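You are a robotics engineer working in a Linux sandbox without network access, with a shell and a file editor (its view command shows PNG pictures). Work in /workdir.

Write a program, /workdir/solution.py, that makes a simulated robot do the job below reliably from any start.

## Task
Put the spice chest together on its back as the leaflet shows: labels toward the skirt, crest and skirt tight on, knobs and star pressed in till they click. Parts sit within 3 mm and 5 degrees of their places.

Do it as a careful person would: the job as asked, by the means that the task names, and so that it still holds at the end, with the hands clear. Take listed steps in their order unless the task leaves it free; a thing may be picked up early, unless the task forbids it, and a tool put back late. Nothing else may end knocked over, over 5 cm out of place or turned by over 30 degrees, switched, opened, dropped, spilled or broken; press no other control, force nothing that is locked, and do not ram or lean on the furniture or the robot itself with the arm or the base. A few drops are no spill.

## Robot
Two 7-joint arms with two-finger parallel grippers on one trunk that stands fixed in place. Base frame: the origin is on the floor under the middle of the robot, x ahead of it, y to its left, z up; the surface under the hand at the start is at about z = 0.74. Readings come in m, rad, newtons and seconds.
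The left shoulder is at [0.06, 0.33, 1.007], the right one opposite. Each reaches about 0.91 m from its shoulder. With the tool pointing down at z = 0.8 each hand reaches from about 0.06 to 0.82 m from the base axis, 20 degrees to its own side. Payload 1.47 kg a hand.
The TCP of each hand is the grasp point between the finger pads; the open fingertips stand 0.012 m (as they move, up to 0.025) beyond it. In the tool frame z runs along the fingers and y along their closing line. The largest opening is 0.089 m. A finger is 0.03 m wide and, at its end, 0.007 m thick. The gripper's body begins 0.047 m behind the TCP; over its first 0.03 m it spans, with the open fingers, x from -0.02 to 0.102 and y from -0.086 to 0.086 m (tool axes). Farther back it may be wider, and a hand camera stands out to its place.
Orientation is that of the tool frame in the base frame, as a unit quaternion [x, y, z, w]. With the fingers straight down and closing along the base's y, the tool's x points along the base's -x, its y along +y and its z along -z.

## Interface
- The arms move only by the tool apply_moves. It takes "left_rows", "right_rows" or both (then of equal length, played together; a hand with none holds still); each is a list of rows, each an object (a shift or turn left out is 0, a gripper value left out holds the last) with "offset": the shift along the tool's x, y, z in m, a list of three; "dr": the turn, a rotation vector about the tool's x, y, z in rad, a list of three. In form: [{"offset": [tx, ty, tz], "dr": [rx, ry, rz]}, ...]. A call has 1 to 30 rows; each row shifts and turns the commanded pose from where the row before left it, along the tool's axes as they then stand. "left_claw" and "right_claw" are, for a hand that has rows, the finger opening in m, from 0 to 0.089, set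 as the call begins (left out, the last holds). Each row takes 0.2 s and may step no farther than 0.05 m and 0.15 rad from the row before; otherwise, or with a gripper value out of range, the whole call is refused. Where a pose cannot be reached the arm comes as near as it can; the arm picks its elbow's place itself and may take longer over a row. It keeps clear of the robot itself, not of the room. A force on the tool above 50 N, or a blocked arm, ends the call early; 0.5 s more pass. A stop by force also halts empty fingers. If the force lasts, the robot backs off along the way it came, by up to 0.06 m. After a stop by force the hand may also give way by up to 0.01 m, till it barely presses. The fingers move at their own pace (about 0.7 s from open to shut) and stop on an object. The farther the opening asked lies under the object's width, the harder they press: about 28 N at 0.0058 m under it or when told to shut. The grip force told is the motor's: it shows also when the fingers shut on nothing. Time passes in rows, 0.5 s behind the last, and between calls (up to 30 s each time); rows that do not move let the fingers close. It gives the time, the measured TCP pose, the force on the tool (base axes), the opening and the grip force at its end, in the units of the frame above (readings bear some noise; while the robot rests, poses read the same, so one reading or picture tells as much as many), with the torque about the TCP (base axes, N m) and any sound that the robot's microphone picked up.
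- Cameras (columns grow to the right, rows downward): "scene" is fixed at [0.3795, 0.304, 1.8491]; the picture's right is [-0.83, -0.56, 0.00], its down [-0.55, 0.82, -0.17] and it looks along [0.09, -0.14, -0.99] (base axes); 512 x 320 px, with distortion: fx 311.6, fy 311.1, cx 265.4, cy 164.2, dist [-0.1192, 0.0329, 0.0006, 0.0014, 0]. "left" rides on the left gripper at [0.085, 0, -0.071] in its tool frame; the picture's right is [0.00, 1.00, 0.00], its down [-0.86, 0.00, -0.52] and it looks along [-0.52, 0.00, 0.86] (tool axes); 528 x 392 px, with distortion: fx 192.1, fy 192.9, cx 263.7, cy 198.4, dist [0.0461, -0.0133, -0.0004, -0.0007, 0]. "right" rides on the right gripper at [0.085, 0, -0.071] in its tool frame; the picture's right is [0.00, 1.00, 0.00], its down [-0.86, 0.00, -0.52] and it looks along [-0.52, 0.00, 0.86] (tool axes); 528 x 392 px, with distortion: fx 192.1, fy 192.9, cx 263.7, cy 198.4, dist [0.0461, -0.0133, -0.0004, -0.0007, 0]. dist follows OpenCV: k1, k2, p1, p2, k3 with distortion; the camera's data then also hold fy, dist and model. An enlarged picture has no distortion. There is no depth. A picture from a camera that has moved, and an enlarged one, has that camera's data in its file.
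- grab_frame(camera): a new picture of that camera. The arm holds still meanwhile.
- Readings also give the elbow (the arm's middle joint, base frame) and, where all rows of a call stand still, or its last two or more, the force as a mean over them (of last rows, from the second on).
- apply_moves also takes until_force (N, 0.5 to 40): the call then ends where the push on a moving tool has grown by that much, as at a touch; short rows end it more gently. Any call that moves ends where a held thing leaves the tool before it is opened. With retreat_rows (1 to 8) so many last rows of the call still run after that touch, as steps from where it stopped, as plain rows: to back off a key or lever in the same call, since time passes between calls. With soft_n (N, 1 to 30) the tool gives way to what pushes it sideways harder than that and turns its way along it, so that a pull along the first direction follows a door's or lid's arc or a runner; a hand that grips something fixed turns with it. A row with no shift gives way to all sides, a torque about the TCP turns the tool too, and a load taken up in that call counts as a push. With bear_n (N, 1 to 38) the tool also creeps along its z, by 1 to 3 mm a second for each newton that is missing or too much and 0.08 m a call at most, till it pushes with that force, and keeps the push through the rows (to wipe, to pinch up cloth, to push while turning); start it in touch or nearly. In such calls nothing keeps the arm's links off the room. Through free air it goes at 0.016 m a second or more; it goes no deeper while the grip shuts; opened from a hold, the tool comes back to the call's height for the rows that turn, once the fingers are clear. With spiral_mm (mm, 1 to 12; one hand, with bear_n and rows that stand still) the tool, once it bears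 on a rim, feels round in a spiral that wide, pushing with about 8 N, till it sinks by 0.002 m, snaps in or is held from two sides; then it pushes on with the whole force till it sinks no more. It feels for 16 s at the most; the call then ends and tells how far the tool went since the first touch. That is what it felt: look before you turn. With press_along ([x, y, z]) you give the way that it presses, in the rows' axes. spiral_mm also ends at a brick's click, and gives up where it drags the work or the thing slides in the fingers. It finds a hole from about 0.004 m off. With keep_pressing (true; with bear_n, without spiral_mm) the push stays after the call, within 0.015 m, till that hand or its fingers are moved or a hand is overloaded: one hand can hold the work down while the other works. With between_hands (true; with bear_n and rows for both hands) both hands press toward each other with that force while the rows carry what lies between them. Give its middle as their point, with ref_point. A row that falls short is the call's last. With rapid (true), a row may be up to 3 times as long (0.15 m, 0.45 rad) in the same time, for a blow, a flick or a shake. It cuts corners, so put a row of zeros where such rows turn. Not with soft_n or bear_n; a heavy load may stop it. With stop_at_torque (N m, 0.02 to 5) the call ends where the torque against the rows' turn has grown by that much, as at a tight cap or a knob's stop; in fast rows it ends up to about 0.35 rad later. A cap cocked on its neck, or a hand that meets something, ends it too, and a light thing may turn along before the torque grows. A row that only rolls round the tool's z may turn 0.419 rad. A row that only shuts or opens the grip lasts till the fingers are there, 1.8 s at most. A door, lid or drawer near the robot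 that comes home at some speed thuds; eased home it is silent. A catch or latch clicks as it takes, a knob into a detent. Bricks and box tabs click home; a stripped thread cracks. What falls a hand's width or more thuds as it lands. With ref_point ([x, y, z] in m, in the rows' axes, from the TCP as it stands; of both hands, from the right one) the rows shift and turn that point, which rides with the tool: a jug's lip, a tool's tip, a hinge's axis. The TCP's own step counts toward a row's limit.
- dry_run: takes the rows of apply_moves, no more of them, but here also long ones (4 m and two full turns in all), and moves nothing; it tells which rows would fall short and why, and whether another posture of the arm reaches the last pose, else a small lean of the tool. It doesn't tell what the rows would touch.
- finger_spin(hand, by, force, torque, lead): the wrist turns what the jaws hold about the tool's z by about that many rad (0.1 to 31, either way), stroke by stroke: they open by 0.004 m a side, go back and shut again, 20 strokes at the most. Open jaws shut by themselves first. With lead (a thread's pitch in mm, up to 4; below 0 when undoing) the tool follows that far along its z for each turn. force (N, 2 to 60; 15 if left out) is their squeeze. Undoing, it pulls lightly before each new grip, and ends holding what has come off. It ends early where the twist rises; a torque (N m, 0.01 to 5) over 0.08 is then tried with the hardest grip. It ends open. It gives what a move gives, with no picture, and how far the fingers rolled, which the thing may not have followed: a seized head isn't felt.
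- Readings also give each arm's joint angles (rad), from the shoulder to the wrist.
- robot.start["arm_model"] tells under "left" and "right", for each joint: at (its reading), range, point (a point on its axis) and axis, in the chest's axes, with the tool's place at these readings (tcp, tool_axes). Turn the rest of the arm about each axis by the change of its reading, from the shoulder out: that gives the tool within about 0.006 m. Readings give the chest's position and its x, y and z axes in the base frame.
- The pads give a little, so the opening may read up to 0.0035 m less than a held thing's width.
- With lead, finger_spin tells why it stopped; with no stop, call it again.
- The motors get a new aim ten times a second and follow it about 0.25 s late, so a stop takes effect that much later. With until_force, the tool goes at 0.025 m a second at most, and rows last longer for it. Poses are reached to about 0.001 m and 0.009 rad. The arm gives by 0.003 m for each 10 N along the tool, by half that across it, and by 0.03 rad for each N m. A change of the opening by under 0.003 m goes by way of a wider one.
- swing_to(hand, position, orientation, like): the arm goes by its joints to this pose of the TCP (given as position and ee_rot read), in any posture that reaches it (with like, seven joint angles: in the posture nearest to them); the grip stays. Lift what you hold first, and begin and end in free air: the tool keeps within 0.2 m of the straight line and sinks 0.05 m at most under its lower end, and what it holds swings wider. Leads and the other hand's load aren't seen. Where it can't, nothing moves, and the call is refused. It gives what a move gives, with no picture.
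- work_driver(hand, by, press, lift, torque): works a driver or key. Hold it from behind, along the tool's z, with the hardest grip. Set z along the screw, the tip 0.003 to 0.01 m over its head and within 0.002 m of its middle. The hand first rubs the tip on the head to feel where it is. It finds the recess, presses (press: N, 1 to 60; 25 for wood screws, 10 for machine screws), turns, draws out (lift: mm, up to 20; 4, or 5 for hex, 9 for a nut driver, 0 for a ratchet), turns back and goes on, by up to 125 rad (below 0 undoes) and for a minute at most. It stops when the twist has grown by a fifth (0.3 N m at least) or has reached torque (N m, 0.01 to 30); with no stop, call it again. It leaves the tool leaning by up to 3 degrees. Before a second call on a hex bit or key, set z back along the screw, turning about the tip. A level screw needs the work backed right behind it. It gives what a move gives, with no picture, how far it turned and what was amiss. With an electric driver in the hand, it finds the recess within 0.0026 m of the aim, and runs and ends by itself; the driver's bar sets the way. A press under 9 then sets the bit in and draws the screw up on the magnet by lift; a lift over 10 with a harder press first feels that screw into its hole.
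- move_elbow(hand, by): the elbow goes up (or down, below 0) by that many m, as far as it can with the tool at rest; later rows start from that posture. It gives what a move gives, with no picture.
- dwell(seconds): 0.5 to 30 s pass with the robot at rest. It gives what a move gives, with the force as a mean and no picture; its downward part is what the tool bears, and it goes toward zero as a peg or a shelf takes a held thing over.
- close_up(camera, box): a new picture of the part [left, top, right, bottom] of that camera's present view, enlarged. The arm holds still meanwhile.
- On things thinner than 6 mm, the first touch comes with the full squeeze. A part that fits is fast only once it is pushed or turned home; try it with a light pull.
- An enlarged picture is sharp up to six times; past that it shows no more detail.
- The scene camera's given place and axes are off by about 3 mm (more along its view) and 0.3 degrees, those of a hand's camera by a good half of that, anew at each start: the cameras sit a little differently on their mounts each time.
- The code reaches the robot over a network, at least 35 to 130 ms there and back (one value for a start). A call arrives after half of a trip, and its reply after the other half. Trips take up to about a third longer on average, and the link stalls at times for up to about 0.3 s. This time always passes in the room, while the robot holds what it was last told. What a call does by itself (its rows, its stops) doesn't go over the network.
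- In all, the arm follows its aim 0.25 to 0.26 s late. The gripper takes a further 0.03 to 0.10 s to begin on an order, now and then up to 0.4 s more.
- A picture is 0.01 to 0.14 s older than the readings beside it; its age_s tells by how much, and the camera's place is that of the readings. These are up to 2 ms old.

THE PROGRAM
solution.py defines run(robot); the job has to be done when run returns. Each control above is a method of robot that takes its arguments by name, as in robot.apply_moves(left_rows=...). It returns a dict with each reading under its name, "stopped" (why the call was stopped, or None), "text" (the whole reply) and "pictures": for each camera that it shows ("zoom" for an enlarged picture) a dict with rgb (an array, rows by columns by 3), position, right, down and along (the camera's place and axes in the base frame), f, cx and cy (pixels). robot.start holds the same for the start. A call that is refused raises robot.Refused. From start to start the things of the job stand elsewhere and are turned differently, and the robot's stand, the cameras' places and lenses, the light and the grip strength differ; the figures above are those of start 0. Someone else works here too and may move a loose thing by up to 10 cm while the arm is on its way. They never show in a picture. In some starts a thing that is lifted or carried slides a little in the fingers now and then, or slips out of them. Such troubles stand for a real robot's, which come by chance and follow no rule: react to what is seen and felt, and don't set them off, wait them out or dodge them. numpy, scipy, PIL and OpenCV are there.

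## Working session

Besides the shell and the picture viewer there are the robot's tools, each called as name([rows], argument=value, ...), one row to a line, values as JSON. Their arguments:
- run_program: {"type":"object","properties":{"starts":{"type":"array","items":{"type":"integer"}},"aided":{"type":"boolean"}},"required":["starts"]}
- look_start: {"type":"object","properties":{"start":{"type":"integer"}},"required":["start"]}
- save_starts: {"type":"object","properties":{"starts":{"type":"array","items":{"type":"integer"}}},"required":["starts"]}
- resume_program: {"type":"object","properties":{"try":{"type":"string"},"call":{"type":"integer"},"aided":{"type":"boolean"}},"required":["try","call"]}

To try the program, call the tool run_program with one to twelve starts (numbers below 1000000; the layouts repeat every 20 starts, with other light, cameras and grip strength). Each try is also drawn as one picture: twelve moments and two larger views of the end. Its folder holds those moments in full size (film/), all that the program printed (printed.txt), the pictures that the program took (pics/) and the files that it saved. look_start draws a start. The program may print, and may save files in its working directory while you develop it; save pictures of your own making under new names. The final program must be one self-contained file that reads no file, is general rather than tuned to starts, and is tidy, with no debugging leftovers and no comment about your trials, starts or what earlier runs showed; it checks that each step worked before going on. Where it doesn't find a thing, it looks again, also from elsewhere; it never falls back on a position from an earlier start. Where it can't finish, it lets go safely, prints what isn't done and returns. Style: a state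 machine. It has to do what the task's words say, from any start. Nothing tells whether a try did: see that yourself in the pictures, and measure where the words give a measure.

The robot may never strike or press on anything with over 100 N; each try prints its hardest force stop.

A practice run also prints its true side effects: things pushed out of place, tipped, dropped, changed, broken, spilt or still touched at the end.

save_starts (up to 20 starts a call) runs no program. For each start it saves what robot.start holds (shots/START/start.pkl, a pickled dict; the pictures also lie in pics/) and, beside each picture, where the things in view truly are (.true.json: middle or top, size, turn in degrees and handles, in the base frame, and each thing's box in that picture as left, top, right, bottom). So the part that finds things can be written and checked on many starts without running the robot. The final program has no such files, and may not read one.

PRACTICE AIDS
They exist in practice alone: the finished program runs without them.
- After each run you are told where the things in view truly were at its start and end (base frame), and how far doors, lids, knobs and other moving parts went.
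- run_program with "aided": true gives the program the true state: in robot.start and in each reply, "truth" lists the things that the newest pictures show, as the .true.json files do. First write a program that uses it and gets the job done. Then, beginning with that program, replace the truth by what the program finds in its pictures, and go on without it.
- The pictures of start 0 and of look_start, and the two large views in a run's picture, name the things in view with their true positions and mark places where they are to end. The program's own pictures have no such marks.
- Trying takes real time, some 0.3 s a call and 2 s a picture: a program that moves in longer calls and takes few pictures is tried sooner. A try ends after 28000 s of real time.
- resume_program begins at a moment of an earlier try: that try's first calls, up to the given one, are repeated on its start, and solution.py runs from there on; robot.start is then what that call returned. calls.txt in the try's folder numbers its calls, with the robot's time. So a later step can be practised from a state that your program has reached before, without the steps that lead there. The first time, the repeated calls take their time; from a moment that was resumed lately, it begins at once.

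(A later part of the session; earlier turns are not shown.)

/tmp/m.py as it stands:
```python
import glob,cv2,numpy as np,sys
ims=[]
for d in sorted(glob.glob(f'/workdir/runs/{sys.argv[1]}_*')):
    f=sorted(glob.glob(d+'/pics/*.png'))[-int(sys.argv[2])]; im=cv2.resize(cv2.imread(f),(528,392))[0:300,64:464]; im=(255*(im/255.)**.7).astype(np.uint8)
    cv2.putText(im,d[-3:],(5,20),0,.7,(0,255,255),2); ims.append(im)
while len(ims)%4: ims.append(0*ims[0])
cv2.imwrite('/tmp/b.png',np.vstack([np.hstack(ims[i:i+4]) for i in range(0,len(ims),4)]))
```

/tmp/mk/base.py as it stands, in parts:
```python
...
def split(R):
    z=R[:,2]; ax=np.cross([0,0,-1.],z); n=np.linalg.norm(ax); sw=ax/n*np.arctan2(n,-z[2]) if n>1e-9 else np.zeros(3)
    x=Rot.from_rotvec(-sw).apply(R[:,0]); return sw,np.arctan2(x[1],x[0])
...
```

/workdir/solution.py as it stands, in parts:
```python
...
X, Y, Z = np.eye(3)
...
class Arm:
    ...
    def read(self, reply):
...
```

```bash
cd /workdir; cp solution.py dev/solution_032.py; cp -r src dev/src_032; cat > /tmp/m2.py <<'EOF'
import glob,cv2,numpy as np,os
def pics(s): return sorted(glob.glob(f'/workdir/runs/032_start{s}/pics/*.png'),key=lambda f:int(os.path.basename(f).split('_')[0]))
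F=[]
P=pics(222); z=max(i for i,f in enumerate(P) if 'zoom' in f); F+=P[z:z+4]
P=pics(224); Z=[i for i,f in enumerate(P) if 'zoom' in f]
print([os.path.basename(f)[:-4] for f in P[Z[-1]-42:Z[-1]+8]])
z=Z[-1]; F+=P[z-1:z+7]
P=pics(215); F+=P[-4:]
ims=[]
for f in F:
    im=cv2.resize(cv2.imread(f),(400,297)); im=(255*(im/255.)**.75).astype(np.uint8); cv2.putText(im,f.split('start')[1].replace('/pics',''),(5,20),0,.6,(0,255,255),2); ims.append(im)
cv2.imwrite('/tmp/a.png',np.vstack([np.hstack(ims[i:i+4]) for i in range(0,16,4)]))
EOF
python /tmp/m2.py
```

```text
['447_left', '451_zoom', '458_zoom', '459_left', '464_left', '466_zoom', '472_zoom', '473_left', '479_left', '482_left', '484_left', '489_left', '492_zoom', '497_zoom', '498_left', '503_left', '506_left', '511_zoom', '518_zoom', '519_right', '522_right', '525_right', '527_right', '530_left', '532_left', '535_right', '539_left', '541_left', '543_left', '545_left', '547_left', '549_left', '552_right', '554_right', '556_right', '558_right', '560_right', '564_zoom', '571_zoom', '572_right', '577_right', '580_zoom', '587_zoom', '588_right', '592_right', '595_right', '597_right', '602_right', '605_left', '607_left']
```

View /tmp/a.png

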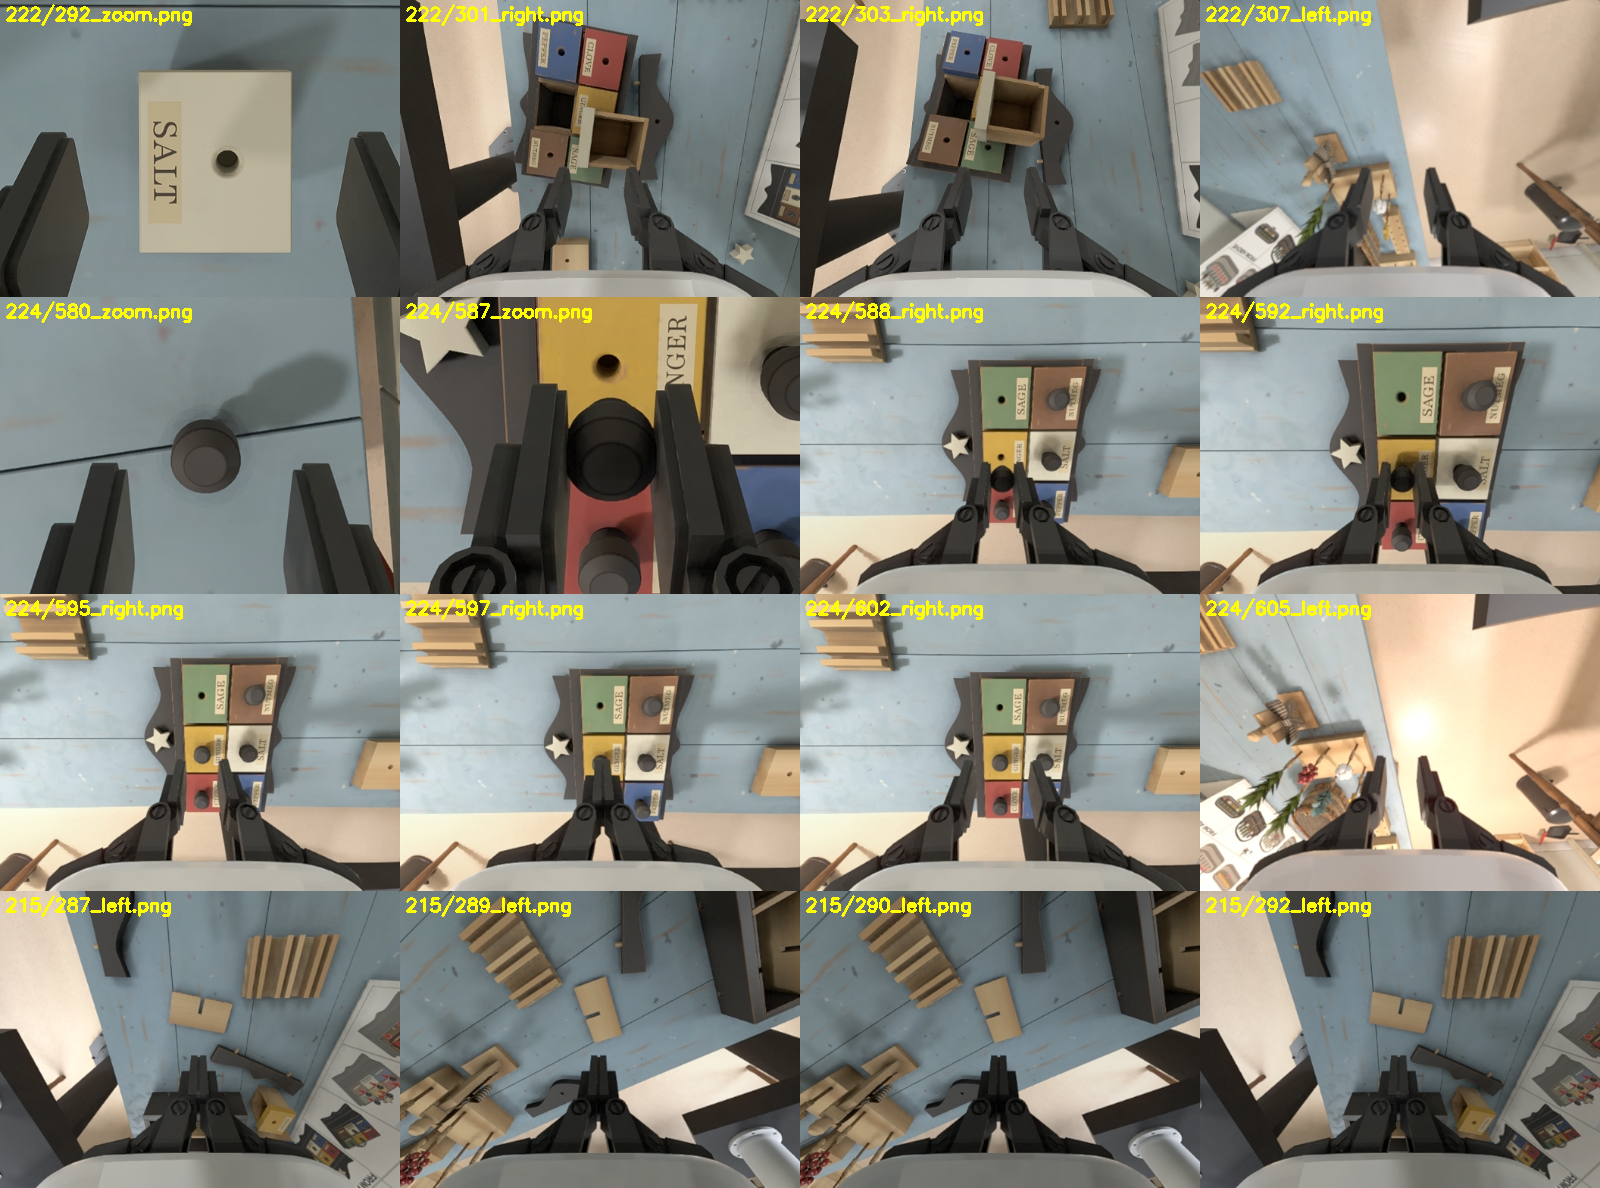

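```bash
cd /workdir; cmp solution.py runs/032_start226/solution.py && echo "solution.py is the tested file"; grep -c -E "pickle|truth|_LOG" solution.py; python /tmp/m.py 032 2
```

```text
solution.py is the tested file
0
```

View /tmp/b.png

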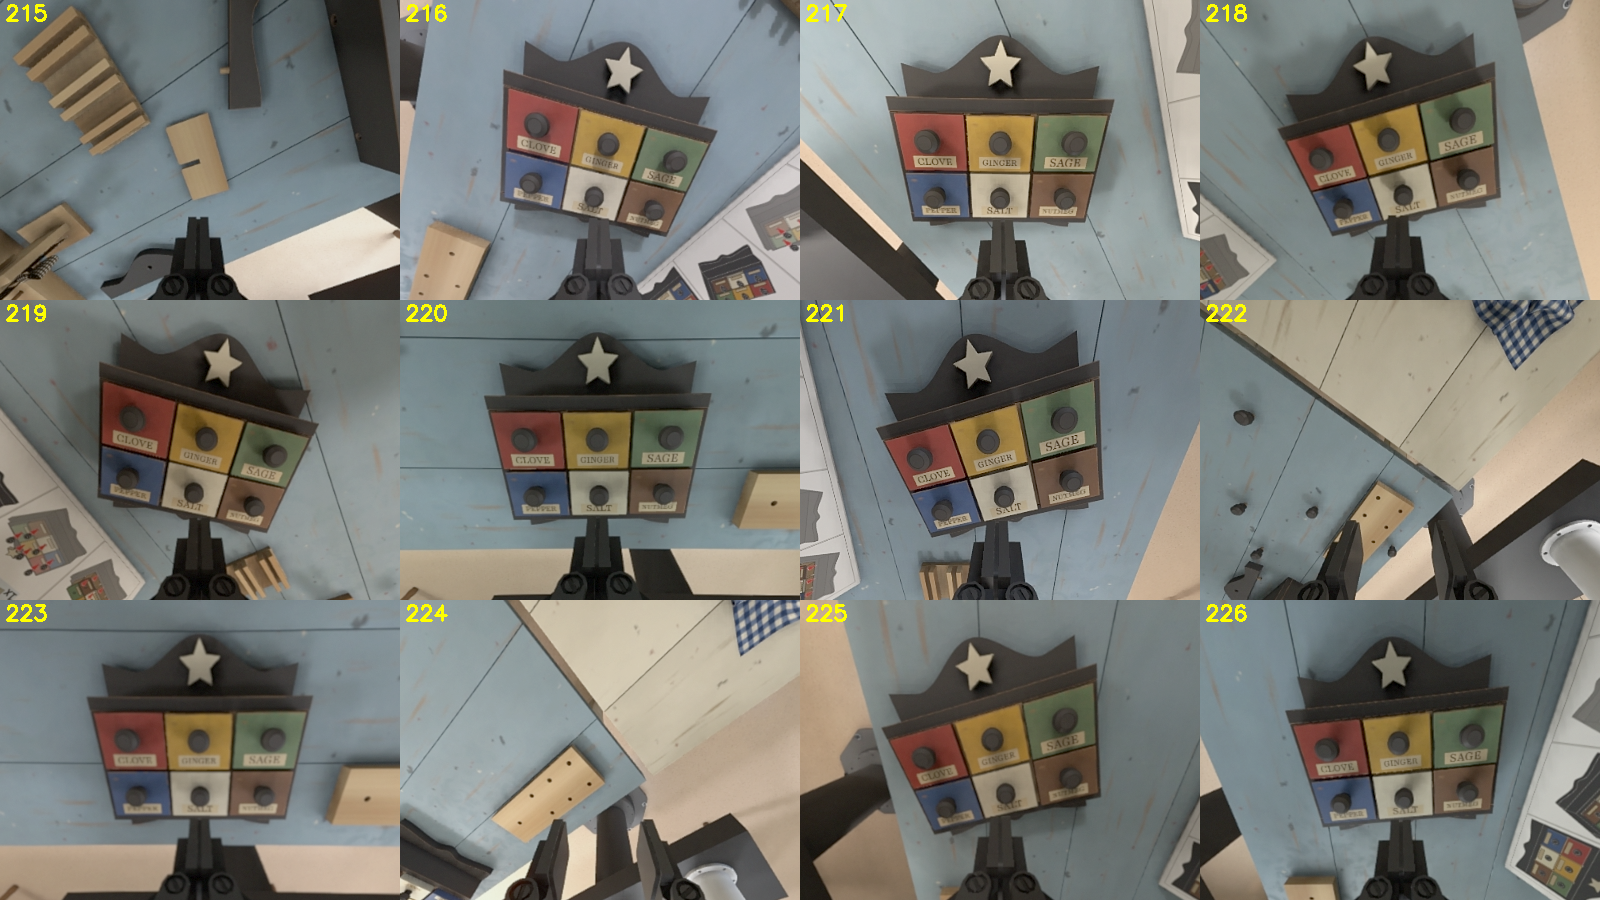

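```bash
cd /workdir; cmp solution.py runs/032_start226/solution.py && echo "solution.py is the tested file"; grep -c "slipped out" runs/032_*/printed.txt
```

```text
solution.py is the tested file
runs/032_start215/printed.txt:2
runs/032_start216/printed.txt:0
runs/032_start217/printed.txt:0
runs/032_start218/printed.txt:0
runs/032_start219/printed.txt:1
runs/032_start220/printed.txt:0
runs/032_start221/printed.txt:0
runs/032_start222/printed.txt:1
runs/032_start223/printed.txt:1
runs/032_start224/printed.txt:2
runs/032_start225/printed.txt:0
runs/032_start226/printed.txt:0
```

```bash
cd /workdir && md5sum solution.py && wc -l solution.py && python3 -c "import ast;ast.parse(open('solution.py').read());print('parses')"; grep -nE "open\(|np\.load|pickle|imread|imwrite|truth" solution.py | head; ls -dt /workdir/*/ | head -10
```

```text
c31f941996d12036fe6177a41ef534d9  solution.py
2782 solution.py
parses
299:            def in_the_open(points):
304:            edges.append(rows[in_the_open(point + 0.1 * MM * (first - 0.3 * second))
305:                              & in_the_open(point + 0.1 * MM * (second - 0.3 * first))])
307:            faces.append(rows[in_the_open(rows[:, 0] + 0.1 * MM * rows[:, 1])])
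/workdir/dev/
/workdir/runs/
/workdir/__pycache__/
/workdir/src/
/workdir/shots/
/workdir/pics/
/workdir/start0/
```

```bash
cd /workdir/runs && ls -lt --time-style=full-iso | head -60 | awk '{print $6,$7,$9}'
```

```text
  
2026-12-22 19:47:45.100769960 032_start222
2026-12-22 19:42:08.360755757 032_start224
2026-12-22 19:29:25.684723589 032_start219
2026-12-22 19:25:14.568712997 032_start218
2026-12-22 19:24:39.840711532 032_start217
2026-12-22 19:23:44.508709198 032_start223
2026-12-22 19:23:09.548707724 032_start225
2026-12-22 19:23:03.172707455 032_start216
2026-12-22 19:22:52.332706998 032_start226
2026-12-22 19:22:50.437381657 032_start220
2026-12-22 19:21:44.612704141 032_start221
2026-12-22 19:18:27.060695809 032_start215
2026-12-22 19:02:33.016655569 031_start213
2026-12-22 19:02:18.988654977 031_start203
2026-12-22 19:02:06.836654465 031_start214
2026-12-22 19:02:02.672654289 031_start204
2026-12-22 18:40:43.296600327 030_start208
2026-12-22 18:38:45.636595364 030_start207
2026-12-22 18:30:00.292573206 030_start209
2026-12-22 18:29:58.588573134 030_start212
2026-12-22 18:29:08.760571033 030_start210
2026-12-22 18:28:29.152569362 030_start206
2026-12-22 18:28:20.624569002 030_start203
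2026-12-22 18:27:09.288565994 030_start204
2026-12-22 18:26:32.140564427 030_start211
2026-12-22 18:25:55.804562894 030_start213
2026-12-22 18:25:33.216561941 030_start205
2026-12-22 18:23:51.348557645 030_start214
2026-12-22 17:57:29.224490913 029_start198
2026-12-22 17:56:52.256489354 029_start188
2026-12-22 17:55:16.888485332 029_start190
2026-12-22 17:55:00.236484629 029_start183
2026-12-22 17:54:28.964483310 029_start186
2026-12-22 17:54:07.768482416 029_start180
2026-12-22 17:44:15.048457416 028_start187
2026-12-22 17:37:13.900439653 028_start198
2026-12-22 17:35:12.624434538 028_start188
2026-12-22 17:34:34.980432950 028_start168
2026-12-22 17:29:32.780420204 028_start180
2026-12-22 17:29:20.732419696 028_start186
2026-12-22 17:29:13.916419408 028_start192
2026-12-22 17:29:05.832419067 028_start183
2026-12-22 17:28:25.888417382 028_start199
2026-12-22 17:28:16.064416968 028_start190
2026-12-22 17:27:12.172414273 028_start194
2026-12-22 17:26:58.048413677 028_start202
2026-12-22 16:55:28.124333964 027_start111
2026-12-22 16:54:30.572331536 027_start104
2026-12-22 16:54:01.212330298 027_start161
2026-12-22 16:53:58.668330191 027_start175
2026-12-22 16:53:47.992329740 027_start155
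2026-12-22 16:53:35.276329204 027_start167
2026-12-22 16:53:13.296328277 027_start177
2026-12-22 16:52:52.956327419 027_start169
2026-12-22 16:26:15.080260023 026_start176
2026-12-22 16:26:09.128259772 026_start167
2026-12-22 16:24:58.876256809 026_start173
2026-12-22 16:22:41.232251003 026_start164
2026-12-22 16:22:39.808250943 026_start165
```

run_program(starts=[227,228,229,230,231,232], aided=false)

```text
start 227: the program ran to its end; ended at 849 s after 514 calls; force stops 0; side effects: none; picture: runs/033_start227/film.png
truly, at the start (base frame, m): black spice chest case middle [0.687, 0.173, 0.771], turned -174.0 degrees; long slotted divider middle [0.754, 0.385, 0.776], turned -90.0 degrees; short slotted divider middle [0.666, 0.385, 0.776], turned -90.0 degrees; short slotted divider middle [0.71, 0.385, 0.776], turned -90.0 degrees; red spice drawer middle [0.568, 0.04, 0.774], turned 15.0 degrees; yellow spice drawer middle [0.505, -0.36, 0.774], turned 81.0 degrees; green spice drawer middle [0.751, -0.039, 0.774], turned 10.0 degrees; blue spice drawer middle [0.661, -0.057, 0.774], turned -5.0 degrees; cream spice drawer middle [0.765, -0.127, 0.774], turned 124.0 degrees; brown spice drawer middle [0.672, -0.249, 0.774], turned 55.0 degrees; arched crest board middle [0.589, 0.384, 0.748], turned -94.0 degrees; scalloped skirt board middle [0.465, 0.378, 0.748], turned -77.0 degrees; wooden drawer knob middle [0.665, -0.332, 0.754], turned 14.0 degrees; wooden drawer knob middle [0.544, -0.149, 0.754], turned -64.0 degrees; wooden drawer knob middle [0.427, -0.335, 0.754], turned -153.0 degrees; wooden drawer knob middle [0.803, -0.302, 0.754], turned -64.0 degrees
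truly, at the end (base frame, m): black spice chest case middle [0.523, 0.17, 0.771], turned 180.0 degrees; long slotted divider middle [0.523, 0.17, 0.774], turned 180.0 degrees; short slotted divider middle [0.555, 0.17, 0.774], turned -90.0 degrees; short slotted divider middle [0.491, 0.171, 0.774], turned -90.0 degrees; red spice drawer middle [0.46, 0.198, 0.78], turned 0.0 degrees; yellow spice drawer middle [0.523, 0.197, 0.78], turned 0.0 degrees; green spice drawer middle [0.587, 0.197, 0.78], turned 0.0 degrees; blue spice drawer middle [0.46, 0.144, 0.78], turned 0.0 degrees; cream spice drawer middle [0.523, 0.144, 0.78], turned 0.0 degrees; brown spice drawer middle [0.586, 0.144, 0.78], turned 0.0 degrees; arched crest board middle [0.524, 0.259, 0.748], turned 0.0 degrees; scalloped skirt board middle [0.523, 0.092, 0.748], turned 180.0 degrees; wooden drawer knob middle [0.523, 0.201, 0.821], turned 19.0 degrees; wooden drawer knob middle [0.586, 0.148, 0.821], turned -67.0 degrees; wooden drawer knob middle [0.46, 0.202, 0.821], turned -147.0 degrees; wooden drawer knob middle [0.587, 0.201, 0.821], turned -53.0 degrees
short divider: the left arm was stopped: stopped in row 1 (left hand): the held thing left the tool; the commanded pose is now the measured one
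short divider: it has slipped out of the fingers
star: it is not in its place
The spice chest is put together.

start 228: the program ran to its end; ended at 1657 s after 916 calls; force stops 0; side effects: none; picture: runs/033_start228/film.png
truly, at the start (base frame, m): black spice chest case middle [0.684, 0.152, 0.771], turned -89.0 degrees; long slotted divider middle [0.804, 0.385, 0.776], turned -90.0 degrees; short slotted divider middle [0.716, 0.385, 0.776], turned -90.0 degrees; short slotted divider middle [0.76, 0.385, 0.776], turned -90.0 degrees; red spice drawer middle [0.694, -0.205, 0.774], turned -100.0 degrees; yellow spice drawer middle [0.695, -0.29, 0.774], turned 15.0 degrees; green spice drawer middle [0.509, -0.05, 0.774], turned -135.0 degrees; blue spice drawer middle [0.758, -0.022, 0.774], turned 14.0 degrees; cream spice drawer middle [0.784, -0.218, 0.774], turned 169.0 degrees; brown spice drawer middle [0.655, -0.07, 0.774], turned -14.0 degrees; arched crest board middle [0.637, 0.381, 0.748], turned -88.0 degrees; scalloped skirt board middle [0.538, 0.432, 0.748], turned -85.0 degrees; wooden drawer knob middle [0.574, 0.216, 0.754], turned -148.0 degrees; wooden drawer knob middle [0.545, 0.15, 0.754], turned 110.0 degrees; wooden drawer knob middle [0.636, -0.135, 0.754], turned -98.0 degrees; wooden drawer knob middle [0.53, 0.095, 0.754], turned 113.0 degrees
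truly, at the end (base frame, m): black spice chest case middle [0.608, 0.0, 0.771], turned 174.0 degrees; short slotted divider middle [0.639, -0.004, 0.774], turned -96.0 degrees; short slotted divider middle [0.577, 0.003, 0.774], turned -97.0 degrees; red spice drawer middle [0.549, 0.034, 0.78], turned -7.0 degrees; yellow spice drawer middle [0.611, 0.026, 0.78], turned -7.0 degrees; green spice drawer middle [0.674, 0.019, 0.78], turned -6.0 degrees; blue spice drawer middle [0.543, -0.02, 0.78], turned -6.0 degrees; cream spice drawer middle [0.606, -0.027, 0.78], turned -6.0 degrees; brown spice drawer middle [0.667, -0.034, 0.78], turned -6.0 degrees; arched crest board middle [0.618, 0.088, 0.748], turned -6.0 degrees; scalloped skirt board middle [0.599, -0.078, 0.748], turned 174.0 degrees; wooden drawer knob middle [0.515, -0.241, 0.764], turned 77.0 degrees; wooden drawer knob middle [0.565, -0.24, 0.764], turned 112.0 degrees; wooden drawer knob middle [0.614, -0.079, 0.768], turned -127.0 degrees; wooden drawer knob middle [0.515, -0.288, 0.764], turned 103.0 degrees; wooden drawer knob middle [0.626, -0.28, 0.754], turned -155.0 degrees
skirt: no hand gets there
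star: the right arm was stopped: stopped in row 30 (right hand): the held thing left the tool; the commanded pose is now the measured one
star: it has slipped out of the fingers
star: the left arm was stopped: stopped in row 22 (left hand): the held thing left the tool; the commanded pose is now the measured one
star: it has slipped out of the fingers
star: the left arm was stopped: stopped in row 29 (left hand): the held thing left the tool; the commanded pose is now the measured one
star: it has slipped out of the fingers
knob: the case is not where it was
knob: the left arm was stopped: stopped in row 22 (left hand): the held thing left the tool; the commanded pose is now the measured one
knob: it has slipped out of the fingers
skirt: it is not to be seen
skirt: no hand gets there
skirt: no hand gets there
skirt: no hand gets there
skirt: no hand gets there
skirt: no hand gets there
skirt: no hand gets there
skirt: no hand gets there
skirt: no hand gets there
skirt: no hand gets there
skirt: no hand gets there
skirt: no hand gets there
skirt: no hand gets there
skirt: no hand gets there
Not done: skirt, star, knob, knob, knob, knob, knob, knob

start 229: the program ran to its end; ended at 704 s after 428 calls; force stops 0; side effects: none; picture: runs/033_start229/film.png
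truly, at the start (base frame, m): black spice chest case middle [0.617, 0.203, 0.771], turned -110.0 degrees; long slotted divider middle [0.754, 0.485, 0.776], turned -90.0 degrees; short slotted divider middle [0.666, 0.485, 0.776], turned -90.0 degrees; short slotted divider middle [0.71, 0.485, 0.776], turned -90.0 degrees; red spice drawer middle [0.678, -0.039, 0.774], turned -101.0 degrees; yellow spice drawer middle [0.575, -0.117, 0.774], turned -140.0 degrees; green spice drawer middle [0.819, -0.159, 0.774], turned -171.0 degrees; blue spice drawer middle [0.594, 0.011, 0.774], turned -93.0 degrees; cream spice drawer middle [0.677, -0.141, 0.774], turned -51.0 degrees; brown spice drawer middle [0.785, 0.057, 0.774], turned 84.0 degrees; arched crest board middle [0.551, 0.464, 0.748], turned -67.0 degrees; scalloped skirt board middle [0.426, 0.491, 0.748], turned -86.0 degrees; wooden drawer knob middle [0.509, 0.029, 0.754], turned 131.0 degrees; wooden drawer knob middle [0.825, -0.019, 0.754], turned -148.0 degrees; wooden drawer knob middle [0.478, 0.125, 0.754], turned 81.0 degrees; wooden drawer knob middle [0.737, -0.012, 0.754], turned -101.0 degrees
truly, at the end (base frame, m): black spice chest case middle [0.605, 0.262, 0.771], turned 180.0 degrees; long slotted divider middle [0.605, 0.262, 0.774], turned 180.0 degrees; short slotted divider middle [0.636, 0.262, 0.774], turned -90.0 degrees; short slotted divider middle [0.573, 0.262, 0.774], turned -90.0 degrees; red spice drawer middle [0.541, 0.288, 0.78], turned 0.0 degrees; yellow spice drawer middle [0.604, 0.289, 0.78], turned 0.0 degrees; green spice drawer middle [0.668, 0.289, 0.78], turned 0.0 degrees; blue spice drawer middle [0.541, 0.235, 0.78], turned 0.0 degrees; cream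 spice drawer middle [0.605, 0.235, 0.78], turned 0.0 degrees; brown spice drawer middle [0.668, 0.235, 0.78], turned 0.0 degrees; arched crest board middle [0.605, 0.35, 0.748], turned 0.0 degrees; scalloped skirt board middle [0.604, 0.183, 0.748], turned 180.0 degrees; wooden drawer knob middle [0.605, 0.239, 0.821], turned 124.0 degrees; wooden drawer knob middle [0.604, 0.293, 0.821], turned -111.0 degrees; wooden drawer knob middle [0.541, 0.239, 0.821], turned 80.0 degrees; wooden drawer knob middle [0.541, 0.292, 0.821], turned -69.0 degrees
The spice chest is put together.

start 230: the program ran to its end; ended at 1027 s after 603 calls; force stops 0; side effects: none; picture: runs/033_start230/film.png
truly, at the start (base frame, m): black spice chest case middle [0.559, 0.187, 0.771], turned -16.0 degrees; long slotted divider middle [0.654, 0.535, 0.776], turned -90.0 degrees; short slotted divider middle [0.566, 0.535, 0.776], turned -90.0 degrees; short slotted divider middle [0.61, 0.535, 0.776], turned -90.0 degrees; red spice drawer middle [0.662, -0.145, 0.774], turned -129.0 degrees; yellow spice drawer middle [0.605, -0.034, 0.774], turned 162.0 degrees; green spice drawer middle [0.589, 0.38, 0.774], turned 81.0 degrees; blue spice drawer middle [0.471, 0.041, 0.774], turned -26.0 degrees; cream spice drawer middle [0.735, -0.055, 0.774], turned -88.0 degrees; brown spice drawer middle [0.373, -0.214, 0.774], turned -143.0 degrees; arched crest board middle [0.468, 0.478, 0.748], turned 82.0 degrees; scalloped skirt board middle [0.353, 0.486, 0.748], turned 87.0 degrees; wooden drawer knob middle [0.406, 0.183, 0.754], turned -11.0 degrees; wooden drawer knob middle [0.463, -0.051, 0.754], turned 102.0 degrees; wooden drawer knob middle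 [0.376, 0.101, 0.754], turned -174.0 degrees; wooden drawer knob middle [0.317, -0.151, 0.754], turned 94.0 degrees
truly, at the end (base frame, m): black spice chest case middle [0.525, 0.201, 0.771], turned -104.0 degrees; long slotted divider middle [0.525, 0.201, 0.774], turned -104.0 degrees; short slotted divider middle [0.517, 0.171, 0.774], turned 166.0 degrees; short slotted divider middle [0.532, 0.232, 0.774], turned 166.0 degrees; red spice drawer middle [0.566, 0.256, 0.78], turned -104.0 degrees; yellow spice drawer middle [0.55, 0.195, 0.78], turned -105.0 degrees; green spice drawer middle [0.534, 0.134, 0.78], turned -104.0 degrees; blue spice drawer middle [0.514, 0.269, 0.78], turned -104.0 degrees; cream spice drawer middle [0.498, 0.208, 0.78], turned -104.0 degrees; brown spice drawer middle [0.483, 0.147, 0.78], turned -104.0 degrees; arched crest board middle [0.611, 0.179, 0.748], turned -104.0 degrees; scalloped skirt board middle [0.449, 0.221, 0.748], turned 76.0 degrees; wooden drawer knob middle [0.554, 0.194, 0.821], turned -41.0 degrees; wooden drawer knob middle [0.502, 0.207, 0.821], turned 101.0 degrees; wooden drawer knob middle [0.487, 0.146, 0.821], turned -179.0 degrees; wooden drawer knob middle [0.518, 0.268, 0.821], turned 4.0 degrees
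short divider: the left arm was stopped: stopped in row 21 (left hand): the held thing left the tool; the commanded pose is now the measured one
short divider: it has slipped out of the fingers
short divider: it had to be pushed free
short divider: there is no way to move it as it lies
short divider: it had to be pushed free
short divider: the right arm was stopped: stopped in row 3 (right hand): the held thing left the tool; the commanded pose is now the measured one
short divider: it has slipped out of the fingers
short divider: there is no way to move it as it lies
short divider: it had to be pushed free
short divider: there is no way to move it as it lies
short divider: it had to be pushed free
short divider: it has been moved too often
cream drawer: it is not where it was
cream drawer: the right arm was stopped: stopped in row 4 (right hand): the held thing left the tool; the commanded pose is now the measured one
cream drawer: it has slipped out of the fingers
The spice chest is put together.

start 231: the program ran to its end; ended at 813 s after 499 calls; force stops 0; side effects: none; picture: runs/033_start231/film.png
truly, at the start (base frame, m): black spice chest case middle [0.572, 0.349, 0.771], turned -179.0 degrees; long slotted divider middle [0.754, 0.585, 0.776], turned -90.0 degrees; short slotted divider middle [0.666, 0.585, 0.776], turned -90.0 degrees; short slotted divider middle [0.71, 0.585, 0.776], turned -90.0 degrees; red spice drawer middle [0.727, 0.039, 0.774], turned -177.0 degrees; yellow spice drawer middle [0.609, -0.055, 0.774], turned 167.0 degrees; green spice drawer middle [0.45, 0.146, 0.774], turned -175.0 degrees; blue spice drawer middle [0.547, -0.164, 0.774], turned 96.0 degrees; cream spice drawer middle [0.725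, -0.1, 0.774], turned -111.0 degrees; brown spice drawer middle [0.614, 0.2, 0.774], turned -158.0 degrees; arched crest board middle [0.581, 0.558, 0.748], turned -91.0 degrees; scalloped skirt board middle [0.496, 0.589, 0.748], turned 96.0 degrees; wooden drawer knob middle [0.521, 0.129, 0.754], turned -142.0 degrees; wooden drawer knob middle [0.476, 0.254, 0.754], turned -169.0 degrees; wooden drawer knob middle [0.626, 0.076, 0.754], turned 150.0 degrees; wooden drawer knob middle [0.491, -0.176, 0.75], turned -154.0 degrees
truly, at the end (base frame, m): black spice chest case middle [0.626, 0.362, 0.771], turned -165.0 degrees; long slotted divider middle [0.626, 0.362, 0.774], turned -165.0 degrees; short slotted divider middle [0.656, 0.371, 0.774], turned -75.0 degrees; short slotted divider middle [0.595, 0.354, 0.774], turned -75.0 degrees; red spice drawer middle [0.694, 0.354, 0.78], turned -165.0 degrees; yellow spice drawer middle [0.633, 0.337, 0.78], turned -165.0 degrees; green spice drawer middle [0.572, 0.32, 0.78], turned -165.0 degrees; blue spice drawer middle [0.679, 0.405, 0.78], turned -165.0 degrees; cream spice drawer middle [0.618, 0.388, 0.78], turned -165.0 degrees; brown spice drawer middle [0.558, 0.371, 0.78], turned -165.0 degrees; arched crest board middle [0.649, 0.277, 0.748], turned -165.0 degrees; scalloped skirt board middle [0.605, 0.438, 0.748], turned 15.0 degrees; wooden drawer knob middle [0.634, 0.333, 0.821], turned -136.0 degrees; wooden drawer knob middle [0.573, 0.316, 0.821], turned 176.0 degrees; wooden drawer knob middle [0.695, 0.35, 0.821], turned 140.0 degrees; wooden drawer knob middle [0.681, 0.401, 0.821], turned 34.0 degrees
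brown drawer: it is not where it was
The spice chest is put together.

start 232: the program ran to its end; ended at 739 s after 457 calls; force stops 0; side effects: none; picture: runs/033_start232/film.png
truly, at the start (base frame, m): black spice chest case middle [0.566, 0.157, 0.771], turned 96.0 degrees; long slotted divider middle [0.704, 0.485, 0.776], turned -90.0 degrees; short slotted divider middle [0.616, 0.485, 0.776], turned -90.0 degrees; short slotted divider middle [0.66, 0.485, 0.776], turned -90.0 degrees; red spice drawer middle [0.558, -0.196, 0.774], turned 19.0 degrees; yellow spice drawer middle [0.555, -0.088, 0.774], turned -92.0 degrees; green spice drawer middle [0.7, 0.008, 0.774], turned 9.0 degrees; blue spice drawer middle [0.42, 0.255, 0.774], turned 73.0 degrees; cream spice drawer middle [0.792, -0.085, 0.774], turned 126.0 degrees; brown spice drawer middle [0.687, -0.106, 0.774], turned 89.0 degrees; arched crest board middle [0.509, 0.494, 0.748], turned -90.0 degrees; scalloped skirt board middle [0.427, 0.519, 0.748], turned 88.0 degrees; wooden drawer knob middle [0.439, 0.063, 0.754], turned 102.0 degrees; wooden drawer knob middle [0.681, 0.087, 0.754], turned -132.0 degrees; wooden drawer knob middle [0.542, -0.148, 0.75], turned 99.0 degrees; wooden drawer knob middle [0.362, -0.143, 0.754], turned -53.0 degrees
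truly, at the end (base frame, m): black spice chest case middle [0.602, 0.233, 0.771], turned -180.0 degrees; long slotted divider middle [0.602, 0.233, 0.774], turned -179.0 degrees; short slotted divider middle [0.633, 0.233, 0.774], turned -90.0 degrees; short slotted divider middle [0.57, 0.232, 0.774], turned -90.0 degrees; red spice drawer middle [0.665, 0.207, 0.78], turned -179.0 degrees; yellow spice drawer middle [0.601, 0.207, 0.78], turned -180.0 degrees; green spice drawer middle [0.539, 0.206, 0.78], turned -180.0 degrees; blue spice drawer middle [0.665, 0.26, 0.78], turned -180.0 degrees; cream spice drawer middle [0.602, 0.259, 0.78], turned -179.0 degrees; brown spice drawer middle [0.539, 0.259, 0.78], turned -179.0 degrees; arched crest board middle [0.603, 0.144, 0.748], turned -180.0 degrees; scalloped skirt board middle [0.601, 0.311, 0.748], turned 0.0 degrees; wooden drawer knob middle [0.539, 0.202, 0.821], turned 96.0 degrees; wooden drawer knob middle [0.539, 0.255, 0.821], turned -125.0 degrees; wooden drawer knob middle [0.602, 0.255, 0.821], turned 113.0 degrees; wooden drawer knob middle [0.665, 0.203, 0.821], turned -41.0 degrees
brown drawer: the left arm was stopped: stopped in row 7 (left hand): the held thing left the tool; the commanded pose is now the measured one
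brown drawer: it has slipped out of the fingers
The spice chest is put together.
```

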